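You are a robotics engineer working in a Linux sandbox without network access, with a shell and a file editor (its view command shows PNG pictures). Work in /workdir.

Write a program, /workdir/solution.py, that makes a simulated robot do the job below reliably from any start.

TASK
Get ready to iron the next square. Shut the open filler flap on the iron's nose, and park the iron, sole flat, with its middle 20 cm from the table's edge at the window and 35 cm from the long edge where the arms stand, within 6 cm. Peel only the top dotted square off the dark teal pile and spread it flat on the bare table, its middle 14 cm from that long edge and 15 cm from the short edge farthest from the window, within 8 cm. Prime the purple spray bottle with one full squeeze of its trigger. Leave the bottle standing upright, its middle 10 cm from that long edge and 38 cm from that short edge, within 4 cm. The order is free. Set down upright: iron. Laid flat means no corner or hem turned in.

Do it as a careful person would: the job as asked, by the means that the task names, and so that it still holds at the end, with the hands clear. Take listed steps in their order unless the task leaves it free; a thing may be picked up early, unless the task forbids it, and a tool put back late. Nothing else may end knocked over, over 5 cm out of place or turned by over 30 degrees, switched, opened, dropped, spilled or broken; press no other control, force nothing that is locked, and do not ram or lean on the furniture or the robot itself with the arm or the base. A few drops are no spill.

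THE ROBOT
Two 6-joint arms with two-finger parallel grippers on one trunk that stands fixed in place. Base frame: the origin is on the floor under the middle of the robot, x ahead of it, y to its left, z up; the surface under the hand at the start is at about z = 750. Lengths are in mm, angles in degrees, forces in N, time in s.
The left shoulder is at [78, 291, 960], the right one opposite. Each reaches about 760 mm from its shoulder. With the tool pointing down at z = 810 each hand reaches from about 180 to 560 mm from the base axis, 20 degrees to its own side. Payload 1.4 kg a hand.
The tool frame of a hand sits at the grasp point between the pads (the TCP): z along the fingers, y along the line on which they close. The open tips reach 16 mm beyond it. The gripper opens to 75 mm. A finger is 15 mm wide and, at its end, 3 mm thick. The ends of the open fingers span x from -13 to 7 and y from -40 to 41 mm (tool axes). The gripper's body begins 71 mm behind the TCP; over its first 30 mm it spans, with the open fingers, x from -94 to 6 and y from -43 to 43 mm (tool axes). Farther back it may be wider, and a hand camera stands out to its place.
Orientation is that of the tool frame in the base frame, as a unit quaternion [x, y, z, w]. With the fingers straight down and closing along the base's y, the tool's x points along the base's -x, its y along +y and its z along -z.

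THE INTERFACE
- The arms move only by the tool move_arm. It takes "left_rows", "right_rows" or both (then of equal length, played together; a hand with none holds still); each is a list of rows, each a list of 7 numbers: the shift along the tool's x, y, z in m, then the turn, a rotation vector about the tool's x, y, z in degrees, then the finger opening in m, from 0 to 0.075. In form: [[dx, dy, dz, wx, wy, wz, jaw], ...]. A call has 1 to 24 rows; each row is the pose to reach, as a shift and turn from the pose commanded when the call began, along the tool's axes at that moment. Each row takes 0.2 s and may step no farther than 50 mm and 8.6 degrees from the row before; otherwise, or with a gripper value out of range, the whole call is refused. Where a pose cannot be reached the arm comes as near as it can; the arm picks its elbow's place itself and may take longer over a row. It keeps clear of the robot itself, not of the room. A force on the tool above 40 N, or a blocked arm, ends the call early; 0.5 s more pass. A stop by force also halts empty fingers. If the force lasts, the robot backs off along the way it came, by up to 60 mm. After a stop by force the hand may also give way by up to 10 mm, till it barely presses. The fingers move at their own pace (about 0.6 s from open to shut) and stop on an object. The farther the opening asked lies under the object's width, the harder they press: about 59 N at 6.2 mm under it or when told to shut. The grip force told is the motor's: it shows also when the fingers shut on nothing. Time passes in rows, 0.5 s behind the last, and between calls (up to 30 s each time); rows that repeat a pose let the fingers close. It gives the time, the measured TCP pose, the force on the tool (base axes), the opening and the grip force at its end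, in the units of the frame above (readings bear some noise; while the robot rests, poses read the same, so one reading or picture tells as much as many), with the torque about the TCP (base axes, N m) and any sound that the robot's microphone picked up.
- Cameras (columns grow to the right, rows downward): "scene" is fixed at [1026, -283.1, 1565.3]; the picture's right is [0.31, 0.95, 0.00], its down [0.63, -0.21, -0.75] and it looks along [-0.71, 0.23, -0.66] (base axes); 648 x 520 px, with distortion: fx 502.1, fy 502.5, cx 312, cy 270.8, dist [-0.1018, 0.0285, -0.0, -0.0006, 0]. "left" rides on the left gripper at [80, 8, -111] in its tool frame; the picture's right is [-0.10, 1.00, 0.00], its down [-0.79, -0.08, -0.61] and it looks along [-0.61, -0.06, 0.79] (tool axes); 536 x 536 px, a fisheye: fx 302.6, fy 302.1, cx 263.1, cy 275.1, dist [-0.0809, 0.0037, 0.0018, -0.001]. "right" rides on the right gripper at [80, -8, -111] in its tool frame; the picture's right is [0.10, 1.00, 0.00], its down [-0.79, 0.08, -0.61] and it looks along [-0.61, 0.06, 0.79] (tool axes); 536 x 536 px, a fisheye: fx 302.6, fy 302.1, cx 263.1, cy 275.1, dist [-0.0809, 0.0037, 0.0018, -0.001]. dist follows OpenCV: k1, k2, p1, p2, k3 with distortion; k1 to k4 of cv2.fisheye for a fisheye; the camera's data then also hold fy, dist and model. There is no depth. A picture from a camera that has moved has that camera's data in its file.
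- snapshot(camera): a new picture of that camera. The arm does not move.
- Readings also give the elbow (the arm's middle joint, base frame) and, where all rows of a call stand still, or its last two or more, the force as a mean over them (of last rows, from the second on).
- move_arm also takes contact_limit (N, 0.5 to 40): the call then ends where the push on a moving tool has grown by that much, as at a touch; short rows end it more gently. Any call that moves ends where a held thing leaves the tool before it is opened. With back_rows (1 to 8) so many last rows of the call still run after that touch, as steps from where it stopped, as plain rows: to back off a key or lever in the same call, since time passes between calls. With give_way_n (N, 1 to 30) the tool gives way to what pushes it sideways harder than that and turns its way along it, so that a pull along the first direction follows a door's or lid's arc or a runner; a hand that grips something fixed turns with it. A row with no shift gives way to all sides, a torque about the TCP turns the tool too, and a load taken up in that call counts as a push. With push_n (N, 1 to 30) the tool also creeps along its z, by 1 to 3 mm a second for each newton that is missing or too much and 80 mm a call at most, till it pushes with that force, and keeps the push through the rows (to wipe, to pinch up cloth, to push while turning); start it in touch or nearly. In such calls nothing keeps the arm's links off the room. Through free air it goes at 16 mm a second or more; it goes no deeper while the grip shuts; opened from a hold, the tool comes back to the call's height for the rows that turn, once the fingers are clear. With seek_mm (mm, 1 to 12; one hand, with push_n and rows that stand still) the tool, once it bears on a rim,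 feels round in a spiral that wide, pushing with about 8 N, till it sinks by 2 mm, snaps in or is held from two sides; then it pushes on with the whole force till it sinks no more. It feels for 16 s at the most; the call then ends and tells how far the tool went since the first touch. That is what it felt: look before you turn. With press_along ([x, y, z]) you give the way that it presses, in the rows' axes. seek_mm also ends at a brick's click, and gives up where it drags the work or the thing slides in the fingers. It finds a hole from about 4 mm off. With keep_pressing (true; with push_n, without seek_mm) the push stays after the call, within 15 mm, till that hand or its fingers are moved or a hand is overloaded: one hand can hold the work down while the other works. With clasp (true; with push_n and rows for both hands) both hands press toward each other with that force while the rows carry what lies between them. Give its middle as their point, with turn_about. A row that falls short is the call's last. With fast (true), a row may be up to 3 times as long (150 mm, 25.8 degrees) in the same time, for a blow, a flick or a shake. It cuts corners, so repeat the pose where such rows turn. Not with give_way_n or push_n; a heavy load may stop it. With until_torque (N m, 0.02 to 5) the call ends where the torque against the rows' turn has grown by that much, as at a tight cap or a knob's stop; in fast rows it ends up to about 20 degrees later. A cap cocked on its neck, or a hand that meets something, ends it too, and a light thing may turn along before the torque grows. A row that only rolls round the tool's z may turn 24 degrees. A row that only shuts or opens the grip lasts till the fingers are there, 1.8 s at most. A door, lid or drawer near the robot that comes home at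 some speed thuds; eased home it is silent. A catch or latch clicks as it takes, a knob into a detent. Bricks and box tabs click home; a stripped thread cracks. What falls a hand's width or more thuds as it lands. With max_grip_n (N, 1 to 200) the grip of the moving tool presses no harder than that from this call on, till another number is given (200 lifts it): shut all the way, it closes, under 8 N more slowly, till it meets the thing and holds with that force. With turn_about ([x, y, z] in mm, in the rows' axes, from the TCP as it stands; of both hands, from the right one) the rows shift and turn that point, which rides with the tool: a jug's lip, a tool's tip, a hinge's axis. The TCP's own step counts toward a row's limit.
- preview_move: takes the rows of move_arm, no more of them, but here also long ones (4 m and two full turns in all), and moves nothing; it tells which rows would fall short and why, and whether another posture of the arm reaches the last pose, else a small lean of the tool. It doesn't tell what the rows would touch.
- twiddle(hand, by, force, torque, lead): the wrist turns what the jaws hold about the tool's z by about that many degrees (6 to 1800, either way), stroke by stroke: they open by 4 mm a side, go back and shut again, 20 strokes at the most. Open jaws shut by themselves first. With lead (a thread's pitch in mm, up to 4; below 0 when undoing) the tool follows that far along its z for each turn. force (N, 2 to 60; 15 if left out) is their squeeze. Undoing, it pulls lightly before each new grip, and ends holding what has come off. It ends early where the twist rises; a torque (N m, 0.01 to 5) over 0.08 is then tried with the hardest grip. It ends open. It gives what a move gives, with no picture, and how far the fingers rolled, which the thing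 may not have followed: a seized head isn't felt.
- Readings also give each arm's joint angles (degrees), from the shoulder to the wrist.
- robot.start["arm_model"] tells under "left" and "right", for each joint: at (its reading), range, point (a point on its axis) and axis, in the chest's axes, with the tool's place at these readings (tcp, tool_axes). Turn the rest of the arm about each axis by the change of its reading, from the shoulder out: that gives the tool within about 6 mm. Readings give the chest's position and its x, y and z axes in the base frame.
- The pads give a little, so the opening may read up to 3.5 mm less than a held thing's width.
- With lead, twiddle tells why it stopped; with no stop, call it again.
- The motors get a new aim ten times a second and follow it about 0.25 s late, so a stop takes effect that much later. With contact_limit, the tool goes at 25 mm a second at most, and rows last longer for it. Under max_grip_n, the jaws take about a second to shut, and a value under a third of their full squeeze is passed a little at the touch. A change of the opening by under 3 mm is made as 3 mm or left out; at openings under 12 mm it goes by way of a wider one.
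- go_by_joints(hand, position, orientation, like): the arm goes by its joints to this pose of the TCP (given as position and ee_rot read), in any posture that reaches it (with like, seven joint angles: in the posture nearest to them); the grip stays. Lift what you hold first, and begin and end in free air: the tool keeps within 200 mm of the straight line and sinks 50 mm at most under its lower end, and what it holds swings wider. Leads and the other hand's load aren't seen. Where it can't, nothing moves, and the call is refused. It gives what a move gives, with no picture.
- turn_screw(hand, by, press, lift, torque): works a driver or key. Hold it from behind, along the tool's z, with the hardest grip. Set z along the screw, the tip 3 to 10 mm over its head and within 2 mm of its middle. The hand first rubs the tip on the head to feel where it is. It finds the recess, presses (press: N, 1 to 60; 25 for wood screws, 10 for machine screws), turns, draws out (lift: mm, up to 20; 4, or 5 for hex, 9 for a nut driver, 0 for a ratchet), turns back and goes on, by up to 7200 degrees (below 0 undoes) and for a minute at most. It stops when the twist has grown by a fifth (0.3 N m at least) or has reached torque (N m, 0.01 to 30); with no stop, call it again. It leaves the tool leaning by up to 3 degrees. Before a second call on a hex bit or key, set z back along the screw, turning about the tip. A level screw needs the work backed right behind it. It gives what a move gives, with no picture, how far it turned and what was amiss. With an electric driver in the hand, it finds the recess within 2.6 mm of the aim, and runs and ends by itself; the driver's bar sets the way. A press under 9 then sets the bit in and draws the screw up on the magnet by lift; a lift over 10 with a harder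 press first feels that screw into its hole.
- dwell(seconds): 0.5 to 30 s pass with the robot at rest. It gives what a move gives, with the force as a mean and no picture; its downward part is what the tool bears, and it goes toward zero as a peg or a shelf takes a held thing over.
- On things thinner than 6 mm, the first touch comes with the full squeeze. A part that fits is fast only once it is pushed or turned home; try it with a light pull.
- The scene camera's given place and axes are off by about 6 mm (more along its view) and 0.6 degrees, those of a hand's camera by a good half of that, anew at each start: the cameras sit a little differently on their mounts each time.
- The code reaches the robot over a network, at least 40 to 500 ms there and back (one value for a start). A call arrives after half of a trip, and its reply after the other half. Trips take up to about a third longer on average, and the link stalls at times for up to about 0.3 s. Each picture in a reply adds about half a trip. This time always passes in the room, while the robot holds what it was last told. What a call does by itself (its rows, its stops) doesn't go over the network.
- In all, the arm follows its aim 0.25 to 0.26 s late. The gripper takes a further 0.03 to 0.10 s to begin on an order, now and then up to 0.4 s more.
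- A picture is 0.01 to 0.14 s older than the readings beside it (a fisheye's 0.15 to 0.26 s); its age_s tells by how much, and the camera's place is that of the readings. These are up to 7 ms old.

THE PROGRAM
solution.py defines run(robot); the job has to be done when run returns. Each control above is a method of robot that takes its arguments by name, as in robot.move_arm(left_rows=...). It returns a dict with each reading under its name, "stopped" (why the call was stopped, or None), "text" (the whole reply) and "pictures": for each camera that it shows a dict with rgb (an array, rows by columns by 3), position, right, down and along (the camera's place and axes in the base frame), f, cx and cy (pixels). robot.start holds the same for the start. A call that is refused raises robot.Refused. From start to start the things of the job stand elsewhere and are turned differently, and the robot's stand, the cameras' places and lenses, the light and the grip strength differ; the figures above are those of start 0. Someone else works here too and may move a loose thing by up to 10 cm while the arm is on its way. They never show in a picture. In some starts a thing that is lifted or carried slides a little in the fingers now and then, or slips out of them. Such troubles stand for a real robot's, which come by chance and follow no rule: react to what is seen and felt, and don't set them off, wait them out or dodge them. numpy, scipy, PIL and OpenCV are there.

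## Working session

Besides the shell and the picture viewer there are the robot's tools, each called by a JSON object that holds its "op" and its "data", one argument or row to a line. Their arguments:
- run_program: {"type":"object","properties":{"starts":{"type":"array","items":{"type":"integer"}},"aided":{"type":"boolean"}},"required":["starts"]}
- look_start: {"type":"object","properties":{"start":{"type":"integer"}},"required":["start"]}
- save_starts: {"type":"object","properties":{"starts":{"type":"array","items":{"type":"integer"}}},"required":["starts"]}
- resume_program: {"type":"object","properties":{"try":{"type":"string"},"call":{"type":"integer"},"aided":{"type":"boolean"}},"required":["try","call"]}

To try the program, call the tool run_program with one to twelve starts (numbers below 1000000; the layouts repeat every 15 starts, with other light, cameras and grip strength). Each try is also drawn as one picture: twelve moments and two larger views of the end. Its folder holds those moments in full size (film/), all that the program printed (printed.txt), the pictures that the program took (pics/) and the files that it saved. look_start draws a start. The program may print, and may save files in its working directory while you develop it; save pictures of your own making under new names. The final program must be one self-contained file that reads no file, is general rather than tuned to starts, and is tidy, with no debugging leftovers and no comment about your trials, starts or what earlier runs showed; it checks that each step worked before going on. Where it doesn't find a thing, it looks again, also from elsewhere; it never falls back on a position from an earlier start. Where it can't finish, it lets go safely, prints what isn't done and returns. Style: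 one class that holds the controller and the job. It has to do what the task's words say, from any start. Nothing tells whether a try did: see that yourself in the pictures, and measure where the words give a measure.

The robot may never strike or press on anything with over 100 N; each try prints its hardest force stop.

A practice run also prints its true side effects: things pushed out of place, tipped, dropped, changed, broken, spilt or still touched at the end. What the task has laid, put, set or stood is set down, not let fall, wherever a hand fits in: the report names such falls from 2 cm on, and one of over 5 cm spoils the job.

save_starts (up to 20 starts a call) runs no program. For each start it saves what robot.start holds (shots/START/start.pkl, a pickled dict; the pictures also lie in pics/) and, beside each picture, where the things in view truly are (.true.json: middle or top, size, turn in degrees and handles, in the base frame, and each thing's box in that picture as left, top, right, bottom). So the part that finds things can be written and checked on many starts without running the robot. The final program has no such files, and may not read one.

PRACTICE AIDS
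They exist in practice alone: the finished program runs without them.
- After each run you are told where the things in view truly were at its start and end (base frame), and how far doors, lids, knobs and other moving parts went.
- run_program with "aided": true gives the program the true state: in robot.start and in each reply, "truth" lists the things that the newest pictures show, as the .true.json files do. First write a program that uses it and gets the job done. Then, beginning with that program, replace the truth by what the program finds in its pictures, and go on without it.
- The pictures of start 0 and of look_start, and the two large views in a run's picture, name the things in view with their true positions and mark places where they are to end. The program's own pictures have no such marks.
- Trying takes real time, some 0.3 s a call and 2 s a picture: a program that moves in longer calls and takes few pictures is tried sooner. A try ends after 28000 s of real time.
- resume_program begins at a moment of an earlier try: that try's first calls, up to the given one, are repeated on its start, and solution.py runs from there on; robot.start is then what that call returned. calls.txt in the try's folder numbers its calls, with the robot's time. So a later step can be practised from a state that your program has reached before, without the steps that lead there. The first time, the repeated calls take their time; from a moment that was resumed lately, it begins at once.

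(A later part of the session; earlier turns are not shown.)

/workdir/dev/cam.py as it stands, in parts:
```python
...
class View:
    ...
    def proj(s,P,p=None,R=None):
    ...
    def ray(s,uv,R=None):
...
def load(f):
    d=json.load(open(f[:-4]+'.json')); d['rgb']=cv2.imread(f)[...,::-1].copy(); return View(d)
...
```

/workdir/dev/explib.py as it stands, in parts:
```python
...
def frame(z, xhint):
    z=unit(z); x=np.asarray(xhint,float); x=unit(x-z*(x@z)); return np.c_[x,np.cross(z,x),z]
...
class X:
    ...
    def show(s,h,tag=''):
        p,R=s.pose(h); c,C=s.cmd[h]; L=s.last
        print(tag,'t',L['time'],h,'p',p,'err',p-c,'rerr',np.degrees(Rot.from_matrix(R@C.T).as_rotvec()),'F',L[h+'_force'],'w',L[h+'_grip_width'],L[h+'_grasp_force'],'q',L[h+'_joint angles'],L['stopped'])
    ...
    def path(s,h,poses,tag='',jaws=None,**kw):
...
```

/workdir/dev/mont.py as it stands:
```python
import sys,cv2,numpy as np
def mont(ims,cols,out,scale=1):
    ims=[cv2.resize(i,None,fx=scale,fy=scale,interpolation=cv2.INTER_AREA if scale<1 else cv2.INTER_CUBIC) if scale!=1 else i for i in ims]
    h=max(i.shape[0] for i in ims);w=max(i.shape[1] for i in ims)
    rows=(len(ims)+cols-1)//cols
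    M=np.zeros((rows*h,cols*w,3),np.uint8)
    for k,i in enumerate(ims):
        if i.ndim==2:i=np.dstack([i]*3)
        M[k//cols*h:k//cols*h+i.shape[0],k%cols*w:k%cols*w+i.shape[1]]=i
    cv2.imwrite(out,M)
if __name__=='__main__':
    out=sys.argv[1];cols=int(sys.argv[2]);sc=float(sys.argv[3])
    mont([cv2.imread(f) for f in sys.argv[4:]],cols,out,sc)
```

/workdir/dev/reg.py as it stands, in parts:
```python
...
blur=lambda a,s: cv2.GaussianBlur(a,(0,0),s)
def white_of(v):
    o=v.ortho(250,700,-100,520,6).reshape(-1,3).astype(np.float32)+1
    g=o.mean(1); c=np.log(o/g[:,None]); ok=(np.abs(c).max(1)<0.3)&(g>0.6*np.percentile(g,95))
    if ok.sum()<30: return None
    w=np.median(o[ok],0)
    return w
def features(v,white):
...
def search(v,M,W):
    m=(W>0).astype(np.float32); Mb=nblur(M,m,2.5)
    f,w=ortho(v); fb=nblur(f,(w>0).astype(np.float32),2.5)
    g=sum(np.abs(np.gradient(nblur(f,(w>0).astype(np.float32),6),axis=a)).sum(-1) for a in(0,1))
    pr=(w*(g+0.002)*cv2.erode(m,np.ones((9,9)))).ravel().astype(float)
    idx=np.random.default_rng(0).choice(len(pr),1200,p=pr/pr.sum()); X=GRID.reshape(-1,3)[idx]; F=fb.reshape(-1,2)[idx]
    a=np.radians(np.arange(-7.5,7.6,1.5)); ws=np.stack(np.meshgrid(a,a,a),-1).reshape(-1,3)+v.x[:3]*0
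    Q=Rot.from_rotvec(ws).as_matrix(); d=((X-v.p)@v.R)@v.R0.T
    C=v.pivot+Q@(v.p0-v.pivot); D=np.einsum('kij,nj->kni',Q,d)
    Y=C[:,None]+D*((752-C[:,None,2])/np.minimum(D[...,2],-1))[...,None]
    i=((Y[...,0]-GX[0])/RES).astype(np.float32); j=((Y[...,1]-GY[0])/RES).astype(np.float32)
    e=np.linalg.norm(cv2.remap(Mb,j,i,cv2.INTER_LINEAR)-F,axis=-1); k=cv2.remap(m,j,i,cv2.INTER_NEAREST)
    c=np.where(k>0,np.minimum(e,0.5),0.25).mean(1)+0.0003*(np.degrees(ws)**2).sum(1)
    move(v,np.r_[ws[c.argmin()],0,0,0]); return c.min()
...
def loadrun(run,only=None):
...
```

View /workdir/out/m1.png

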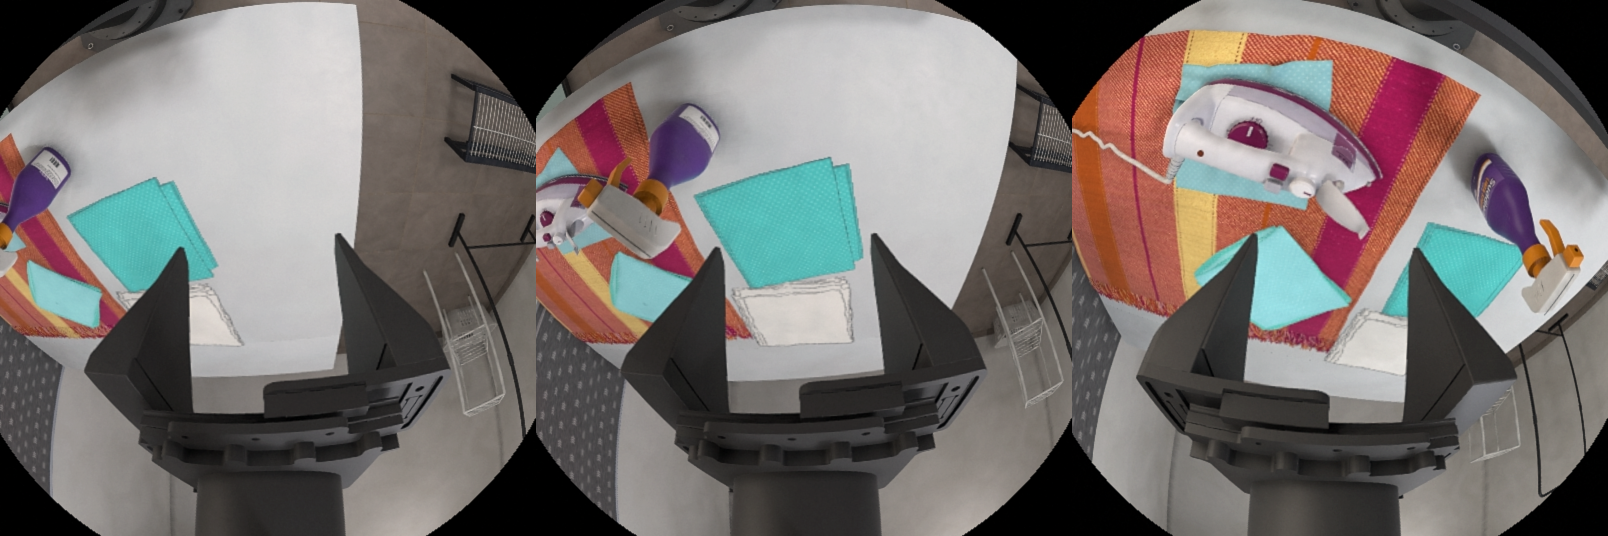

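```bash
cd /workdir
cat > dev/t4.py <<'E'
from reg import *
import glob
for run in ['005_start0','005_start4']:
    vs,T,K=loadrun(run)
    print([ (v.tag,int(np.percentile(v.g[v.g>0.3]*100,80)), int(100*np.median(v.g[490:520,230:310]))) for v in vs if v.cam!='scene'])
rows={k:[] for k in('pile','pale','purple','orange','iron','blanket','white')}
for s in sorted(int(x.split('/')[1]) for x in glob.glob('shots/*')):
    T={t['name']:t for c in('left','right','scene') for t in json.load(open(f'shots/{s}/pics/000_{c}.true.json'))['things']}
    for cam in('scene','left'):
        v=load(f'shots/{s}/pics/000_{cam}.png'); w=white_of(v)
        if w is None: print(s,cam,'no white'); continue
        features(v,w); rows['white'].append(w); cb=blur(v.ch,1)
        def near(P,r,test):
            u=v.proj(np.array(P,float)).astype(int); a=cb[max(0,u[1]-r):u[1]+r,max(0,u[0]-r):u[0]+r].reshape(-1,2); g=v.g[max(0,u[1]-r):u[1]+r,max(0,u[0]-r):u[0]+r].ravel()
            m=test(a,g)
            return np.r_[np.median(a[m],0),np.median(g[m])] if m.sum()>20 else None
        c=T['top dotted square']['centre']; b=T['small spray bottle']['centre']
        for k,r in (('pile',near(c,25,lambda a,g:a[:,0]<-.2)),('pale',near([c[0]+110,c[1]-320,765],20,lambda a,g:a[:,0]<-.15)),('purple',near([b[0],b[1],830],30,lambda a,g:a[:,1]<-.3)),('orange',near([b[0],b[1],925],14,lambda a,g:(a[:,1]>.9)&(a[:,1]>a[:,0]*1.1))),('blanket',near([c[0]-20,c[1]-700,752],8,lambda a,g:a[:,0]>.2))):
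            if r is not None: rows[k].append(r)
for k,r in rows.items():
    if r: print(k,len(r),'min',np.min(r,0),'med',np.median(r,0),'max',np.max(r,0))
E
python3 dev/t4.py 2>&1 | sed 's/np.float64//g'
```

```text
[('start', 86, 23), ('start', 103, 29), ('sL1', 98, 26), ('sR1', 81, 22), ('sR2', 88, 23), ('i1', 80, 22), ('i2', 88, 25), ('i3', 89, 27), ('i4', 84, 24), ('i5', 91, 36), ('i6', 95, 29), ('sR3', 79, 21), ('sL2', 91, 24), ('b1', 92, 21), ('b2', 83, 22), ('b3', 91, 22), ('b4', 85, 19), ('b5', 79, 15), ('b6', 84, 15), ('b7', 87, 20), ('b8', 90, 22), ('b9', 89, 22), ('sL3', 100, 26)]
[('start', 90, 25), ('start', 106, 25), ('sL1', 99, 21), ('sR1', 88, 25), ('sR2', 90, 24), ('i1', 97, 36), ('i2', 92, 32), ('i3', 86, 32), ('i4', 98, 37), ('i5', 94, 24), ('i6', 92, 21), ('i7', 88, 18), ('i8', 88, 18), ('i9', 87, 18), ('sR3', 96, 28), ('sL2', 98, 21), ('b1', 92, 18), ('b3', 81, 16), ('b4', 77, 12), ('b5', 80, 11), ('b6', 83, 11), ('b7', 90, 16), ('b8', 100, 19), ('b9', 82, 14), ('sL3', 98, 21)]
pile 38 min [-0.7 -0.3  0.7] med [-0.6 -0.3  0.8] max [-0.6 -0.3  0.8]
pale 23 min [-0.4 -0.2  0.2] med [-0.3 -0.2  0.9] max [-0.2 -0.1  1. ]
purple 38 min [ 0.2 -0.6  0.3] med [ 0.3 -0.5  0.4] max [ 0.4 -0.4  0.5]
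orange 32 min [0.5 1.  0.2] med [0.6 1.1 0.5] max [0.8 1.3 0.6]
blanket 38 min [0.3 0.2 0.3] med [0.7 0.8 0.5] max [0.9 1.2 0.6]
white 38 min [151. 162. 158.] med [194. 193. 196.] max [249. 245. 255.]
```

```bash
cd /workdir; cat > dev/t5.py <<'E'
from reg import *
import glob
out={'left':[],'right':[]}; crops=[]
for s in sorted(int(x.split('/')[1]) for x in glob.glob('shots/*')):
    d=pickle.load(open(f'shots/{s}/start.pkl','rb'))
    for h in('left','right'):
        v=View(d['pictures'][h]); w=white_of(v); features(v,w)
        p=np.array(d[h+'_position']); R=Rot.from_quat(d[h+'_ee_rot']).as_matrix()
        dark=(blur(v.im.max(2),0.7)<0.42).astype(np.uint8)
        tips=[]
        for side in(-1,1):
            u=v.proj(p+R@[0,side*38.5,16]); ui=np.round(u).astype(int)
            x0,y0=ui[0]-25,ui[1]-25
            m=dark[y0:y0+70,x0:x0+50]; n,lab=cv2.connectedComponents(m); k=np.bincount(lab[-1][m[-1]>0]).argmax() if m[-1].any() else -1
            ys,xs=np.nonzero(lab==k)
            if len(ys)==0 or ys.min()==0: continue
            t=np.array([xs[ys<=ys.min()+1].mean()+x0,ys.min()+y0]); tips.append(t)
            if s<8: crops.append(cv2.drawMarker(cv2.resize(v.rgb[y0:y0+60,x0:x0+50,::-1].copy(),None,fx=3,fy=3),tuple(((t-[x0,y0]+.5)*3).astype(int)),(0,255,0),0,5))
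        if len(tips)==2:
            r=v.ray(np.array(tips))@R; c=(v.p-p)@R
            t=np.linalg.lstsq(np.c_[-r[0],r[1]],[0,77,0],rcond=None)[0]
            L=77/np.linalg.norm(r[0]/np.hypot(r[0,0],r[0,2])-r[1]/np.hypot(r[1,0],r[1,2]))
            mid=c+L*(r[0]/np.hypot(r[0,0],r[0,2])+r[1]/np.hypot(r[1,0],r[1,2]))/2
            out[h].append(mid)
            if s in(0,1,4,13): print(s,h,mid)
for h in out: print(h,len(out[h]),np.median(out[h],0),np.std(out[h],0))
mont(crops,14,'out/m1.png',0.8)
E
python3 dev/t5.py
```

```text
0 left [ 1.6 -1.8 11.7]
0 right [ 2.  -2.3 12.1]
1 left [ 6.  -0.1 10.8]
4 right [9.3 0.2 6.9]
13 left [ 1.9  2.1 17.2]
13 right [ 3.4  0.8 15.5]
left 18 [ 6.9  0.4 12.4] [3.5 2.  4.4]
right 14 [ 7.  -1.6 11.5] [3.9 2.2 4.8]
```

View /workdir/out/m1.png

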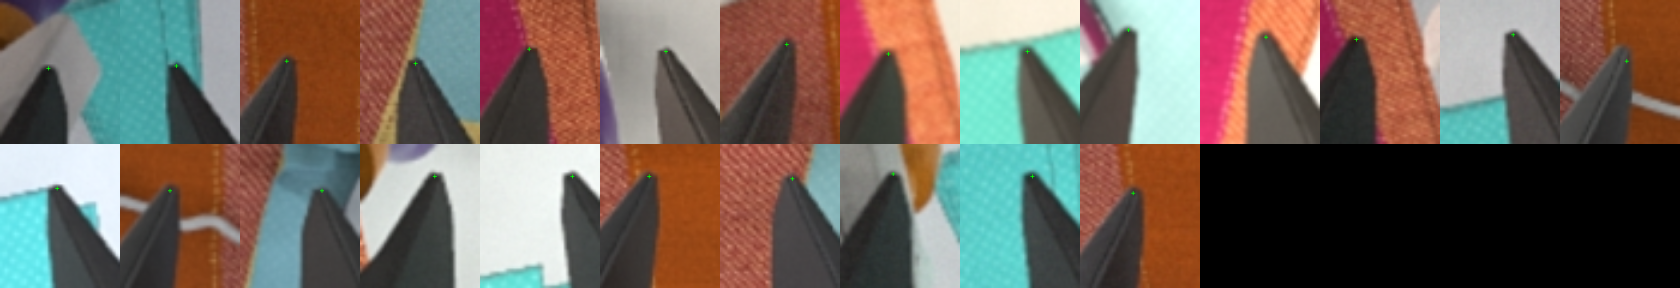

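```bash
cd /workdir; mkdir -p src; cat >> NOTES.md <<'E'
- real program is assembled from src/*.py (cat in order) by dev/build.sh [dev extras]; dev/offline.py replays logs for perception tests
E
cat > src/a_head.py <<'E'
"""Gets the table ready for ironing: shuts and parks the iron, moves and primes the
spray bottle, and spreads out the top dotted square.

Lengths are in mm and angles in degrees; only the six-number pose errors (a turn, then
a shift) hold radians. A hand's pose is [x, y, z, heading, pitch]: at pitch 0 the fingers
point down, at 90 along the heading. A thing's pose is [x, y, z, heading] of its foot.

The arms' readings are some degrees off. Pictures are therefore lined up with each other
on the table's plane, which gives a colour map of the table and the errors of the joints
and camera mounts. Things are found by fitting their shapes to the lined-up pictures.
"""
from types import SimpleNamespace

import cv2
import numpy as np
from scipy.optimize import minimize
from scipy.spatial.transform import Rotation

HANDS = ("left", "right")
JOINTS = [0, 1, 3, 4, 5, 6]             # the readings that belong to real joints
OPEN = 75.0
FINGER_REACH = 16.0                     # from the TCP to the fingers' ends
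FINGER_APEX = np.array([5.0, 39.5, 15.3])  # the open fingers' point as a hand camera sees it

TABLE_Z = 750.0
TABLE_LENGTH = 1230.0
CLOTH_Z = 753.0

# Goals: from the long edge at the arms, and from the short edge far from the window.
IRON_GOAL = (350.0, TABLE_LENGTH - 200.0)
BOTTLE_GOAL = (100.0, 380.0)
SQUARE_GOAL = (140.0, 150.0)

# Spread of an arm's errors: its joints, its base and its camera's mount.
ARM_SPREAD = np.r_[np.radians([0.8, 0.8, 0.8, 2.2, 2.2, 2.2]),
                   np.radians([0.15] * 3), [2.0] * 3, np.radians([0.25] * 3), [3.0] * 3]
SCENE_SPREAD = np.r_[np.radians([0.5] * 3), [6.0] * 3]
VIEW_SPREAD = np.r_[np.radians([0.15] * 3), [1.0] * 3]

CELL = 3.0
GRID = np.stack(np.meshgrid(np.arange(90, 960, CELL), np.arange(-800, 780, CELL), [CLOTH_Z],
                            indexing="ij"), -1)[:, :, 0].astype(np.float32)


# ---------------------------------------------------------------- geometry

def spin(vector):
    """The matrix of a rotation vector in radians."""
    return cv2.Rodrigues(np.asarray(vector, float))[0]


def spin_vector(matrix):
    return Rotation.from_matrix(matrix).as_rotvec()


def about_z(degrees):
    return spin([0, 0, np.radians(degrees)])


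def wrap(degrees, period=360):
    return (degrees + period / 2) % period - period / 2


def bearing(vector):
    return np.degrees(np.arctan2(vector[1], vector[0]))


def tool_axes(pose):
    return about_z(pose[3]) @ spin([0, -np.radians(pose[4]), 0]) @ np.diag([-1.0, 1.0, -1.0])


def placed(pose, points):
    """Points given as (ahead, left, up) of a thing, in the base frame."""
    return np.asarray(points, float) @ about_z(pose[3]).T + pose[:3]


def raised(pose, by):
    return np.asarray(pose, float) + [0, 0, by, 0, 0]


def turn_terms(axes, lever):
    """How turns about three axes (columns) turn and shift a point at this lever."""
    return np.r_[axes, np.cross(axes.T, lever).T]


# ---------------------------------------------------------------- shapes of the things

def mirrored(*points):
    """A convex part from its (ahead, half width, up) points."""
    return np.array([(f, side * w, h) for f, w, h in points for side in (-1, 1)], float)


def rings(*sections, ahead=0.0, left=0.0):
    """A convex part from its elliptic (half length, half width, up) sections."""
    turn = np.radians(np.arange(0, 360, 22.5))
    return np.concatenate([np.c_[ahead + a * np.cos(turn), left + b * np.sin(turn), np.full(16, h)]
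                           for a, b, h in sections])


def iron_sections(*sections):
    """A convex part from (length scale, width scale, up) copies of the sole's outline."""
    sole = [(-129, 44), (-105, 50), (-70, 54), (-40, 55), (0, 52), (40, 44), (80, 29), (110, 13),
            (129, 2)]
    return mirrored(*[((f + 129) * a - 129, w * b, h) for a, b, h in sections for f, w in sole])


# Each shape is a list of convex parts with the colour that they show.
IRON = [
    (iron_sections((1, 1, 3), (1, 1, 17)), "rim"),
    (iron_sections((0.99, 0.97, 19), (0.97, 0.88, 42), (0.93, 0.68, 55)), "white"),
    (mirrored((10, 28, 50), (70, 22, 50), (110, 5, 50), (10, 14, 105), (45, 11, 102)), "white"),
    (mirrored((-129, 42, 40), (-100, 42, 40), (-122, 24, 112), (-108, 24, 114)), "white"),
    (mirrored((-108, 14, 96), (-108, 14, 110), (-70, 8, 117), (-20, 8, 114), (30, 12, 104),
              (30, 14, 88), (-30, 14, 94)), "white"),
    (rings((23, 23, 57), (23, 23, 65), ahead=-43), "rim"),
]
IRON_MARKS = [
    (rings((3.5, 3.5, 117), ahead=-77), "mark"),
    (mirrored((-5, 6, 110), (11, 6, 110), (-5, 6, 118), (11, 6, 118)) + [0, 8.5, 0], "mark"),
]
HANDLE = np.array([-36.0, 0.0, 97.0])
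FLAP_PIVOT = np.array([46.0, 0.0, 104.0])
FLAP_SHUT_SLOPE = -39.0
FLAP_LENGTH = 64.0

BOTTLE = [
    (rings((38, 23, 0), (41, 26, 8), (41, 26, 48)), "label"),
    (rings((41, 26, 48), (41, 26, 72), (38, 25, 86), (30, 21, 102), (15, 14, 130)), "purple"),
    (rings((15, 14, 130), (13, 13, 140), (13, 13, 159)), "purple"),
    (rings((16, 16, 159), (16, 16, 180)), "orange"),
    (rings((10.5, 10.5, 180), (10.5, 10.5, 192)), "orange"),
    (mirrored((-37, 12, 192), (-15, 12, 191), (45, 12, 204), (45, 11, 224), (-22, 11, 221),
              (-31, 11, 216)), "head"),
    (mirrored((-40, 11, 181), (-33, 11, 180), (-20, 12, 192), (-37, 12, 200)), "head"),
    (mirrored((45, 8, 206), (59, 8, 206), (45, 8, 222), (59, 8, 222)), "orange"),
    (mirrored((30, 7, 199), (41, 7, 201), (47, 7, 175), (38, 7, 175)), "orange"),
    (mirrored((47, 7, 175), (38, 7, 175), (45, 7, 155), (38, 7, 155)), "orange"),
]
BOTTLE_MIDDLE = np.array([4.0, 0.0, 0.0])
BOTTLE_HEAD = np.array([0.0, 0.0, 206.0])
TRIGGER_GAP = np.array([15.0, 0.0, 167.0])   # midway between the trigger and the collar's back


def flap_point(angle, along, above=0.0):
    """A point of the iron's flap when it stands open by this angle."""
    slope = np.radians(FLAP_SHUT_SLOPE + angle)
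    return FLAP_PIVOT + [along * np.cos(slope) - above * np.sin(slope), 0,
                         along * np.sin(slope) + above * np.cos(slope)]


def flap_shape(angle):
    return [(np.array([flap_point(angle, along) + [0, side * half, 0] for side in (-1, 1)
                       for along, half in ((2, 11), (15, 14), (35, 13), (FLAP_LENGTH, 6))]), "white")]


# ---------------------------------------------------------------- pictures

def blur(image, sigma):
    return cv2.GaussianBlur(image, (0, 0), sigma)


def masked_blur(image, mask, sigma):
    return blur(image * mask[..., None], sigma) / (blur(mask, sigma)[..., None] + 1e-4)


def grown(mask, size):
    return cv2.dilate(mask.astype(np.uint8), np.ones((size, size), np.uint8)) > 0


def opened(mask, size):
    disc = cv2.getStructuringElement(cv2.MORPH_ELLIPSE, (size, size))
    return cv2.morphologyEx(mask.astype(np.uint8), cv2.MORPH_OPEN, disc) > 0


def ramp(value, low, high):
    """-1 at low, +1 at high and level beyond them."""
    return np.clip(2 * (value - low) / (high - low) - 1, -1, 1)


def set_error(view, error):
    """Puts a camera where it is if its reading is off by this turn and shift."""
    turn = spin(error[:3])
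    view.error = error
    view.axes = turn @ view.read_axes
    view.place = view.pivot + error[3:] + turn @ (view.read_place - view.pivot)


def project(view, points):
    """The pixels (column, row) of points in the base frame."""
    local = (points - view.place) @ view.axes
    x, y, z, k = local[..., 0], local[..., 1], local[..., 2], view.dist
    if view.fisheye:
        radius = np.hypot(x, y) + 1e-9
        angle = np.arctan2(radius, z)
        a2 = np.minimum(angle, 1.35) ** 2
        scale = angle * (1 + a2 * (k[0] + a2 * (k[1] + a2 * (k[2] + a2 * k[3])))) / radius
        x, y = x * scale, y * scale
    else:
        x, y = x / np.maximum(z, 1.0), y / np.maximum(z, 1.0)
        r2 = np.minimum(x * x + y * y, 2.0)
        scale = 1 + r2 * (k[0] + r2 * (k[1] + r2 * k[4]))
        x, y = (x * scale + 2 * k[2] * x * y + k[3] * (r2 + 2 * x * x),
                y * scale + 2 * k[3] * x * y + k[2] * (r2 + 2 * y * y))
    return (np.stack([x, y], -1) * view.focal + view.centre).astype(np.float32)


def seen_at(view, image, points):
    """What an image of this view shows at a grid of points; zero outside of it."""
    return cv2.remap(image, project(view, points), None, cv2.INTER_LINEAR)


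def hull_mask(view, points):
    mask = np.zeros(view.rgb.shape[:2], np.uint8)
    pixels = np.clip(project(view, points), -3000, 3000).astype(np.int32)
    return cv2.fillConvexPoly(mask, cv2.convexHull(pixels), 1) > 0


def table_white(view):
    """The colour of the bare table: the bright, nearly grey part of the plane."""
    colours = seen_at(view, view.rgb, GRID[50:200:2, 200:440:2]).reshape(-1, 3) + 1.0
    level = colours.mean(1)
    grey = np.abs(np.log(colours / level[:, None])).max(1) < 0.3
    pick = grey & (level > 0.6 * np.percentile(level, 95))
    return np.median(colours[pick if pick.sum() > 30 else level > np.median(level) - 1], 0)


def read_colours(view, white, covered):
    """Adds the white-balanced colours, and how well each pixel fits each kind of part."""
    image = (view.rgb / white).astype(np.float32)
    level = image.mean(2)
    red, green, blue = np.moveaxis(image / (level[..., None] + 0.05), 2, 0)
    view.level, view.peak = level, image.max(2)
    view.chroma = blur(np.dstack([red - green, 0.58 * (red + green - 2 * blue)]), 0.8)
    a, b = np.moveaxis(view.chroma, 2, 0)
    vivid = np.hypot(a, b)
    view.clear = ~covered & ((blur(level, 1) > 0.5) | ((vivid > 0.22) & (level > 0.12)))
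    grey = ramp(vivid, 0.3, 0.12)
    purple = np.minimum(ramp(-b, 0.1, 0.36), ramp(a, -0.1, 0.1))
    orange = np.minimum(ramp(b, 0.5, 0.95), ramp(b - a, -0.1, 0.3))
    kinds = dict(white=grey, rim=np.minimum(-grey, 0), mark=-12 * grey, head=np.minimum(grey, 0),
                 purple=purple, label=np.maximum(purple, np.minimum(grey, 0) - 0.1), orange=2 * orange)
    view.fits = {kind: (fit * view.clear).astype(np.float32) for kind, fit in kinds.items()}
    view.teal = (ramp(-a, 0.15, 0.5) * view.clear).astype(np.float32)
    pale_pile = opened((a < -0.15) & (a > -0.45), 9)
    standing = grown(opened(purple > 0.5, 3), 9) | grown(pale_pile, 9)
    view.flat = ~grown(~view.clear | (level < 0.2) | standing, 5)
    view.flat[[0, -1]] = view.flat[:, [0, -1]] = False


def from_above(view):
    """A view's colours on the table's grid, and how much each cell can be trusted."""
    pixels = project(view, GRID)
    ray = GRID - view.place
    coarse = (ray * ray).sum(-1) / (view.focal[0] * -ray[..., 2])
    flat = cv2.remap(view.flat.astype(np.uint8), pixels, None, cv2.INTER_NEAREST)
    weight = flat * (coarse < 9) / (1 + (coarse / 4) ** 2)
    return cv2.remap(view.chroma, pixels, None, cv2.INTER_LINEAR), weight.astype(np.float32)


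def merged(layers):
    weight = sum(w for _, w in layers)
    return sum(c * w[..., None] for c, w in layers) / (weight[..., None] + 1e-6), weight


def search_turn(view, reference):
    """Tries all likely turns of a hand camera and keeps the one that fits the map best."""
    known = (reference[1] > 0).astype(np.float32)
    wanted = masked_blur(reference[0], known, 2.5)
    colours, weight = from_above(view)
    seen = (weight > 0).astype(np.float32)
    edges = np.abs(np.gradient(masked_blur(colours, seen, 6), axis=(0, 1))).sum((0, 3))
    worth = np.cumsum(weight * (edges + 0.002) * ~grown(known == 0, 9), dtype=float)
    cells = np.searchsorted(worth, np.linspace(0, worth[-1], 1200))
    colours = masked_blur(colours, seen, 2.5).reshape(-1, 2)[cells]
    rays = (GRID.reshape(-1, 3)[cells] - view.place) @ view.axes @ view.read_axes.T
    steps = np.arange(-7.5, 7.6, 1.5)
    turns = np.stack(np.meshgrid(steps, steps, steps), -1).reshape(-1, 3)
    matrices = Rotation.from_rotvec(turns, degrees=True).as_matrix()
    places = (view.pivot + matrices @ (view.read_place - view.pivot))[:, None]
    rays = np.einsum("kij,nj->kni", matrices, rays)
    hits = places + rays * (CLOTH_Z - places[..., 2:]) / np.minimum(rays[..., 2:], -1)
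    where = np.ascontiguousarray(((hits - GRID[0, 0]) / CELL)[..., 1::-1], np.float32)
    miss = np.linalg.norm(cv2.remap(wanted, where, None, cv2.INTER_LINEAR) - colours, axis=-1)
    miss = np.where(cv2.remap(known, where, None, cv2.INTER_NEAREST) > 0, np.minimum(miss, 0.5), 0.25)
    best = np.argmin(miss.mean(1) + 0.0003 * (turns ** 2).sum(1))
    set_error(view, np.r_[np.radians(turns[best]), 0, 0, 0])


def line_up(views, expected, spread, reference=None, scales=(3, 3, 2, 2, 1.2, 1.2, 1.2)):
    """Adjusts the views' errors till their colour edges on the table agree, with each other
    and with a reference map. Returns the covariance that is left of the errors' spread."""
    firmness = np.linalg.inv(spread)
    for scale in scales:
        layers = [from_above(view) for view in views] + ([reference] if reference else [])
        mean, total = merged(layers)
        gx, gy = np.gradient(masked_blur(mean, (total > 0).astype(np.float32), scale), CELL, axis=(0, 1))
        steep, floor = (gx * gx + gy * gy).sum(-1), (0.1 / (scale * CELL)) ** 2
        pick = (steep > 0.3 * floor) & (sum(w > 0 for _, w in layers) > 1)
        pick[1::2] = pick[:, 1::2] = False
        points, norm = GRID[pick], 1 / np.sqrt(steep[pick] + floor)[:, None]
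        gx, gy = gx[pick] * norm, gy[pick] * norm
        misses, weights, slopes = [], [], []
        for colours, weight in layers:
            seen = (weight > 0).astype(np.float32)
            miss = masked_blur(colours - mean, seen, scale) - masked_blur(colours - mean, seen, 5 * scale)
            misses.append(miss[pick] * norm)
            outlier = 1 + (misses[-1] ** 2).sum(1) / (0.5 * scale * CELL) ** 2
            weights.append((weight * (blur(seen, scale) > 0.9))[pick] / (12 * scale * outlier ** 2))
        for view in views:
            ray = points - view.place
            shift = np.stack([gx, gy, -(gx * ray[:, :1] + gy * ray[:, 1:2]) / ray[:, 2:]], -1)
            slopes.append(-0.8 * np.concatenate([np.cross((points - view.pivot)[:, None], shift), shift], -1))
        total = sum(weights) + 1e-9
        common = sum(m * w[:, None] for m, w in zip(misses, weights)) / total[:, None]
        weighted = [s * w[:, None, None] for s, w in zip(slopes, weights)]
        shared = (np.concatenate(weighted, -1) / np.sqrt(total)[:, None, None]).reshape(-1, len(expected))
        errors = np.concatenate([view.error for view in views])
        matrix, pull = firmness - shared.T @ shared, firmness @ (errors - expected)
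        for k, rows in enumerate(weighted):
            own, rows = slice(6 * k, 6 * k + 6), rows.reshape(-1, 6)
            matrix[own, own] += rows.T @ slopes[k].reshape(-1, 6)
            pull[own] += rows.T @ (misses[k] - common).ravel()
        left = np.linalg.inv(matrix)
        for view, error in zip(views, (errors - left @ pull).reshape(-1, 6)):
            set_error(view, error)
    return left


def finger_apex(image, guess):
    """The pixel of a dark finger's point near a guess, or None."""
    column, row = np.round(guess).astype(int) - 25
    patch = cv2.resize(image[row:row + 60, column:column + 50], None, fx=4, fy=4)
    dark, light = np.percentile(patch[-40:], 20), np.median(patch[:60])
    _, labels = cv2.connectedComponents((patch < (dark + light) / 2).astype(np.uint8))
    if dark > 0.75 * light or not labels[-1].any():
        return None
    rows, columns = np.nonzero(labels == np.bincount(labels[-1][labels[-1] > 0]).argmax())
    apex = np.array([columns[rows < rows.min() + 6].mean(), rows.min() - 0.5])
    return (apex - 1.5) / 4 + [column, row] if rows.min() > 0 else None


def shape_fit(views, shape, pose):
    """How well a shape at this pose covers pixels of its parts' colours: the sum of the fits,
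    and the number of clear pixels that it covers."""
    world = placed(pose, np.concatenate([points for points, _ in shape]))
    ends = np.cumsum([len(points) for points, _ in shape])[:-1]
    middles = np.array([part.mean(0) for part in np.split(world, ends)])
    score = area = 0.0
    for view in views:
        pixels = np.clip(project(view, world), -2000, 2000)
        low = np.maximum(pixels.min(0).astype(int), 0)
        high = np.minimum(pixels.max(0).astype(int) + 2, view.rgb.shape[1::-1])
        if (high <= low).any():
            continue
        window = np.s_[low[1]:high[1], low[0]:high[0]]
        parts = np.split(np.round(16 * (pixels - low)).astype(np.int32), ends)
        labels = np.zeros((high - low)[::-1], np.uint8)
        kinds = sorted({kind for _, kind in shape})
        distance = np.linalg.norm(middles - view.place, axis=1) - [100 * (k == "mark") for _, k in shape]
        for k in np.argsort(-distance):
            cv2.fillConvexPoly(labels, cv2.convexHull(parts[k]), kinds.index(shape[k][1]) + 1, shift=4)
        score += sum(view.fits[kind][window][labels == k + 1].sum() for k, kind in enumerate(kinds))
        area += view.clear[window][labels > 0].sum()
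    return float(score), area


def fit_pose(views, shape, pose, step=5.0, rounds=120):
    """The best place and heading of a shape near a guess, and the fit there."""
    def moved(change):
        return pose + [change[0], change[1], 0, change[2]]
    best = minimize(lambda change: -shape_fit(views, shape, moved(change))[0], np.zeros(3),
                    method="Nelder-Mead", options=dict(
                        initial_simplex=np.r_[np.zeros((1, 3)), step * np.eye(3)] - step / 4,
                        xatol=0.15, fatol=np.inf, maxfev=rounds))
    return moved(best.x), -best.fun


E
cat > src/b_robot.py <<'E'
class IroningJob:
    """The controller of both arms, and the job that they do."""

    def __init__(self, robot):
        self.robot = robot
        self.reading = robot.start
        self.arms = {hand: self.read_arm(hand) for hand in HANDS}
        self.white = {}
        self.scene_error = np.zeros(6)
        self.map = self.table = self.iron = self.bottle = None
        for hand in HANDS:
            self.take_stock(hand, turned=True)

    # ------------------------------------------------------------ the arms

    def read_arm(self, hand):
        start = self.robot.start
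        model = start["arm_model"][hand]
        chest, origin = np.array(start["chest axes"]), np.array(start["chest position"])
        axes = np.array(model["axis"])[JOINTS] @ chest
        return SimpleNamespace(
            zero=np.array(model["at"])[JOINTS], limits=np.array(model["range"])[JOINTS],
            points=np.array(model["point"])[JOINTS] @ chest + origin,
            axes=axes / np.linalg.norm(axes, axis=1, keepdims=True),
            tcp=np.array(model["tcp"]) @ chest + origin,
            tool=Rotation.from_matrix((np.array(model["tool_axes"]) @ chest).T).as_matrix(),
            errors=np.zeros(18), spread=np.diag(ARM_SPREAD ** 2), jaw=OPEN)

    def joints(self, hand):
        return np.array(self.reading[hand + "_joint angles"])[JOINTS]

    def read_pose(self, hand):
        return (np.array(self.reading[hand + "_position"], float),
                Rotation.from_quat(self.reading[hand + "_ee_rot"]).as_matrix())

    def width(self, hand):
        return self.reading[hand + "_grip_width"]

    def chain(self, hand, angles):
        """The TCP, the tool's axes, and each joint's axis and point at these angles."""
        arm = self.arms[hand]
        turn, shift, axes, points = np.eye(3), np.zeros(3), [], []
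        for axis, point, change in zip(arm.axes, arm.points, np.radians(angles - arm.zero)):
            axes.append(turn @ axis)
            points.append(turn @ point + shift)
            step = spin(axis * change)
            shift, turn = shift + turn @ (point - step @ point), turn @ step
        return turn @ arm.tcp + shift, turn @ arm.tool, np.array(axes), np.array(points)

    def solve(self, hand, pose, angles, margin=0.0):
        """The joint angles that truly bring the tool to a pose, and by how much they miss it."""
        arm, wanted = self.arms[hand], tool_axes(pose)
        for _ in range(40):
            tcp, tool, axes, points = self.chain(hand, angles + np.degrees(arm.errors[:6]))
            miss = np.r_[pose[:3] - tcp, 200 * spin_vector(wanted @ tool.T)]
            if np.abs(miss).max() < 0.2:
                break
            slope = np.r_[np.cross(axes, tcp - points).T, 200 * axes.T]
            step = np.degrees(np.linalg.solve(slope.T @ slope + 25 * np.eye(6), slope.T @ miss))
            angles = np.clip(angles + step * min(1, 20 / np.abs(step).max()),
                             arm.limits[:, 0] + margin, arm.limits[:, 1] - margin)
        return angles, np.linalg.norm(miss)

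    def reaches(self, hand, *poses, margin=3.0):
        """Whether the arm can go through these poses, clear of its joints' ends."""
        angles = self.arms[hand].zero * [0, 1, 1, 1, 1, 0]
        for pose in poses:
            angles, miss = self.solve(hand, np.asarray(pose, float), angles, margin)
            if miss > 1:
                return False
        return True

    def error_terms(self, hand, angles, camera=None):
        """How the arm's errors turn and shift the tool, or the camera at that place."""
        tcp, tool, axes, points = self.chain(hand, angles)
        terms = np.zeros((6, 18))
        terms[:, :6] = np.r_[axes.T, np.cross(axes, tcp - points).T]
        terms[:, 6:9], terms[3:, 9:12] = turn_terms(np.eye(3), tcp - points[0]), np.eye(3)
        if camera is not None:
            terms[:, 12:15], terms[3:, 15:] = turn_terms(tool, tcp - camera), tool
        return terms

    def true_pose(self, hand):
        """Where the hand is, from its reading and the arm's errors."""
        place, axes = self.read_pose(hand)
        error = self.error_terms(hand, self.joints(hand)) @ self.arms[hand].errors
        axes = spin(error[:3]) @ axes
        return np.r_[place + error[3:], wrap(bearing(axes[:, 1]) - 90),
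                     np.degrees(np.arctan2(-axes[2, 0], -axes[2, 2]))]

    def as_read(self, hand, pose, angles):
        """What the arm will read when it truly is at this pose."""
        error = self.error_terms(hand, angles) @ self.arms[hand].errors
        return pose[:3] - error[3:], spin(error[:3]).T @ tool_axes(pose)

    def take_stock(self, hand, turned=False):
        """Lets the next move begin where the hand is, rather than where it was sent."""
        arm = self.arms[hand]
        arm.pose, arm.aim = self.true_pose(hand), self.read_pose(hand)
        if turned:
            arm.sent = arm.aim[1]

    def send(self, hand, aims, jaws, **options):
        """Plays rows through these aims; returns whether all of them ran."""
        arm = self.arms[hand]
        for first in range(0, len(aims), 24):
            (place, axes), batch = arm.aim, aims[first:first + 24]
            turns = [arm.sent.T @ spin_vector(to @ axes.T) for _, to in batch]
            rows = [np.r_[arm.sent.T @ (to - place) / 1000, np.degrees(turn), jaw / 1000].tolist()
                    for (to, _), turn, jaw in zip(batch, turns, jaws[first:])]
            self.reading = self.robot.move_arm(**{hand + "_rows": rows}, **options)
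            short = "out of reach" in self.reading["text"]
            if short or self.reading["stopped"]:
                self.take_stock(hand, turned=short or np.linalg.norm(turns[-1]) > 0.03)
                return False
            arm.aim, arm.sent = batch[-1], arm.sent @ spin(turns[-1])
        return True

    def move(self, hand, *poses, jaw=None, speed=200.0, rest=1, **options):
        """Moves along straight lines through the poses; returns whether the hand got there."""
        arm, angles = self.arms[hand], self.joints(hand)
        aims, at = [arm.aim], arm.pose
        for pose in np.array(poses or [at], float):
            count = max(np.linalg.norm((pose - at)[:3]) / (0.2 * speed),
                        np.linalg.norm((pose - at)[3:]) / min(7.5, 0.07 * speed), 1)
            for part in np.linspace(at, pose, int(np.ceil(count)) + 1)[1:]:
                angles, _ = self.solve(hand, part, angles)
                (place, axes), (to, to_axes) = aims[-1], self.as_read(hand, part, angles)
                turn = spin_vector(to_axes @ axes.T)
                pieces = 1 + int(max(np.linalg.norm(to - place) / 49, np.linalg.norm(turn) / 0.147))
                aims += [(place + (to - place) * k / pieces, spin(turn * k / pieces) @ axes)
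                         for k in range(1, pieces + 1)]
            at = pose
        arm.pose, arm.jaw = at, arm.jaw if jaw is None else jaw
        aims = aims[1:] + aims[-1:] * rest
        return self.send(hand, aims, [arm.jaw] * len(aims), **options)

    def settle(self, hand, within=1.5, tries=3):
        """Makes up for the soft joints till the hand rests where it was sent."""
        pose = self.arms[hand].pose
        for _ in range(tries):
            miss = self.true_pose(hand) - pose
            if np.linalg.norm(miss[:3]) < within and max(abs(wrap(miss[3])), abs(miss[4])) < within:
                break
            self.take_stock(hand)
            self.arms[hand].pose[3] = pose[3] + wrap(miss[3])
            if not self.move(hand, pose, rest=0):
                return False
        return True

    def go(self, hand, *poses, within=None, **options):
        """A move through free air; anything that stops it is an error."""
        if not (self.move(hand, *poses, **options) and (within is None or self.settle(hand, within))):
            raise RuntimeError(f"the {hand} hand was held up: {self.reading['stopped'] or 'out of reach'}")

    def grip(self, hand, jaw, **options):
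        """Opens or shuts the fingers where the hand stands; returns their width."""
        arm = self.arms[hand]
        arm.jaw = jaw
        self.send(hand, [arm.aim] * 2, [jaw] * 2, **options)
        return self.width(hand)

E
cat > src/c_see.py <<'E'
    # ------------------------------------------------------------ seeing

    def picture(self, camera):
        """A new picture with its camera, placed as well as is known so far."""
        data = self.robot.snapshot(camera=camera)["pictures"][camera]
        view = SimpleNamespace(
            camera=camera, rgb=np.asarray(data["rgb"]), read_place=np.array(data["position"], float),
            read_axes=Rotation.from_matrix(np.c_[data["right"], data["down"], data["along"]]).as_matrix(),
            focal=np.array([data["f"], data.get("fy", data["f"])]), centre=np.array([data["cx"], data["cy"]]),
            dist=np.r_[data.get("dist", []), np.zeros(5)], fisheye=data.get("model") == "fisheye")
        if camera == "scene":
            view.pivot = view.read_place
            set_error(view, self.scene_error)
        else:
            view.pivot, view.tool = self.read_pose(camera)
            view.terms = self.error_terms(camera, self.joints(camera), view.read_place)
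            set_error(view, view.terms @ self.arms[camera].errors)
        if camera not in self.white:
            self.white[camera] = table_white(view)
        read_colours(view, self.white[camera], self.arms_in(view))
        return view

    def arms_in(self, view):
        """The pixels that the arms may cover; a camera's own hand is told by its darkness."""
        covered = np.zeros(view.rgb.shape[:2], bool)
        ball = rings((30, 30, -42), (52, 52, 0), (30, 30, 42))
        for hand in HANDS:
            if hand != view.camera:
                tcp, _, _, points = self.chain(hand, self.joints(hand))
                links = np.r_[points[[1, 2, 3, 5]], [(tcp + points[5]) / 2]]
                for one, other in zip(links, links[1:]):
                    if min((one - view.place) @ view.axes[:, 2], (other - view.place) @ view.axes[:, 2]) > 60:
                        covered |= hull_mask(view, np.r_[one + ball, other + ball])
        return covered

    def hide_things(self, view):
        """Keeps the iron and the bottle, which stand out of the plane, from the line-up."""
        for pose, shape in ((self.iron, IRON + flap_shape(80)), (self.bottle, BOTTLE)):
            if pose is not None:
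                points = placed(pose, np.concatenate([points for points, _ in shape]))
                view.flat &= ~grown(hull_mask(view, points), 15)

    def learn(self, hand, terms, spread, change, left):
        """Updates an arm's errors from a finding on terms @ errors: how far it moved from what
        was expected, and what is left of its spread."""
        arm = self.arms[hand]
        gain = arm.spread @ terms.T @ np.linalg.inv(spread)
        arm.errors = arm.errors + gain @ change
        arm.spread = arm.spread - gain @ (spread - left) @ gain.T

    def register(self, view, scales=(3, 2, 2, 1.2, 1.2)):
        """Lines a hand camera's view up with the map, and learns from it."""
        arm = self.arms[view.camera]
        expected = view.terms @ arm.errors
        spread = view.terms @ arm.spread @ view.terms.T + np.diag(VIEW_SPREAD ** 2)
        left = line_up([view], expected, spread, self.map, scales)
        self.learn(view.camera, view.terms, spread, view.error - expected, left)

    def look(self, camera):
        """A new picture, lined up with the map."""
        view = self.picture(camera)
        if camera != "scene":
            self.hide_things(view)
            self.register(view)
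        return view

    def learn_mount(self, hand, views):
        """Finds how the camera sits on the hand from where it sees the open fingers."""
        view, image = SimpleNamespace(**vars(views[0])), np.median([v.peak for v in views], 0)
        for side in (-1, 1):
            apex = view.pivot + view.tool @ (FINGER_APEX * [1, side, 1])
            terms, mount = np.zeros((2, 18)), view.terms * (np.arange(18) >= 12)
            set_error(view, np.zeros(6))
            guess, arm = project(view, apex), self.arms[hand]
            for k in range(12, 18):
                set_error(view, mount[:, k] * ARM_SPREAD[k])
                terms[:, k] = (project(view, apex) - guess) / ARM_SPREAD[k]
            found = finger_apex(image, guess)
            spread = terms @ arm.spread @ terms.T + 0.7 ** 2 * np.eye(2)
            if found is not None:
                miss = found - guess - terms @ arm.errors
                if miss @ np.linalg.solve(spread, miss) < 16:
                    self.learn(hand, terms, spread, miss, np.zeros((2, 2)))

    def make_map(self, scene, views):
        """Lines up the first pictures, and finds the arms' errors, the iron and the bottle."""
        for hand in HANDS:
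            self.learn_mount(hand, [view for view in views if view.camera == hand])
        everything = [scene] + views
        terms = np.zeros((len(everything), 6, 42))
        terms[0, :, 36:] = np.eye(6)
        for k, view in enumerate(views, 1):
            first = 18 * HANDS.index(view.camera)
            terms[k, :, first:first + 18] = view.terms
        terms = terms.reshape(-1, 42)
        arms = [self.arms[hand] for hand in HANDS]
        expected = terms @ np.r_[arms[0].errors, arms[1].errors, np.zeros(6)]
        spread = (terms @ block_diag(arms[0].spread, arms[1].spread, np.diag(SCENE_SPREAD ** 2)) @ terms.T
                  + np.diag(np.tile(VIEW_SPREAD, len(everything)) ** 2))
        layers = [from_above(scene)]
        for view in views:
            search_turn(view, merged(layers))
            line_up([view], np.zeros(6), np.diag([0.05] * 3 + [6.0] * 3) ** 2, merged(layers), (3, 3, 2, 2))
            layers.append(from_above(view))
        self.iron, self.bottle = self.search_iron(everything), self.search_bottle(everything)
        for view in everything:
            self.hide_things(view)
        line_up(everything, expected, spread, scales=(4, 4, 3, 3, 2, 2, 1.2, 1.2, 1.2))
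        self.map, self.scene_error = merged([from_above(view) for view in everything]), scene.error
        for view in views:
            self.register(view, (1.2, 1.2))
        self.table = self.find_table(everything)

    def find_table(self, views):
        """The pose of the table's corner between the edge at the arms and the far short edge."""
        def edge(profile):
            """Where the bright table ends, going along a profile, and how clearly."""
            steps = np.nan_to_num(profile[:-4] - profile[4:]).clip(-0.2, 0.2).sum(1)
            return np.argmax(blur(steps, 1.0)) + 2, steps.max()

        best = (-np.inf,)
        xs, ys = np.arange(60, 800, 2.0), np.arange(-100, 800, 2.0)
        plane = np.stack(np.meshgrid(xs, ys, [TABLE_Z], indexing="ij"), -1)[:, :, 0]
        heading = 0.0
        for span in (12.0, 2.0):
            for turn in heading + np.linspace(-span, span, 9):
                points = plane @ about_z(turn).T
                bright = np.array([seen_at(v, v.level * (v.fits["white"] >= 0) + 1, points) - 1 for v in views])
                bright[bright < 0] = np.nan
                near = edge(np.concatenate(bright[:, 170::-1, 100:], 1))
                side = edge(np.concatenate(bright[:, 80:, 200:], 0).T)
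                if near[1] + side[1] > best[0]:
                    best = (near[1] + side[1], turn, xs[170 - near[0]], ys[200 + side[0]])
            heading = best[1]
        return np.r_[about_z(heading) @ [best[2], best[3], TABLE_Z], heading]

    def goal(self, distances):
        """The place on the table at these distances from its two edges."""
        return placed(self.table, [distances[0], -distances[1], 0])

    def search_iron(self, views):
        """The likeliest pose of the iron: a white body of its shape over the blanket."""
        layers = [from_above(view) for view in views]
        red = opened(merged(layers)[0][..., 0] > 0.4, 7)
        blanket = cv2.fillConvexPoly(np.zeros(red.shape, np.uint8), cv2.convexHull(cv2.findNonZero(
            red.astype(np.uint8))), 1) if red.any() else np.ones(red.shape, np.uint8)
        votes = []
        for height in (25, 50, 100):
            fits = np.array([seen_at(v, v.fits["white"], GRID + [0, 0, height]) for v in views])
            votes.append(np.where(blanket, fits.mean(0), np.minimum(fits.mean(0), 0)).astype(np.float32))
        guesses = []
        for heading in range(-180, 180, 15):
            score = 0
            for vote, (points, _) in zip(votes, (IRON[0], IRON[0], IRON[4])):
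                cells = (placed([0, 0, 0, heading], points)[:, 1::-1] / CELL + 45).astype(np.int32)
                stamp = cv2.fillConvexPoly(np.zeros((91, 91), np.float32), cv2.convexHull(cells), 1)
                score = score + cv2.filter2D(vote, -1, stamp, borderType=cv2.BORDER_CONSTANT)
            cell = np.unravel_index(np.argmax(score), score.shape)
            guesses.append((score[cell], np.r_[GRID[cell], heading]))
        guesses = [pose for _, pose in sorted(guesses, key=lambda guess: -guess[0])[:4]]
        guesses += [pose + [0, 0, 0, 180] for pose in guesses[:2]]
        pose, _ = max((fit_pose(views, IRON, pose, 15, 50) for pose in guesses), key=lambda fit: fit[1])
        return self.fit_iron(views, pose)

    def fit_iron(self, views, pose):
        """The iron's pose near a guess, or None if it is not there."""
        pose, _ = fit_pose(views, IRON, pose, 8)
        pose, _ = fit_pose(views, IRON + IRON_MARKS, pose, 4)
        score, area = shape_fit(views, IRON, pose)
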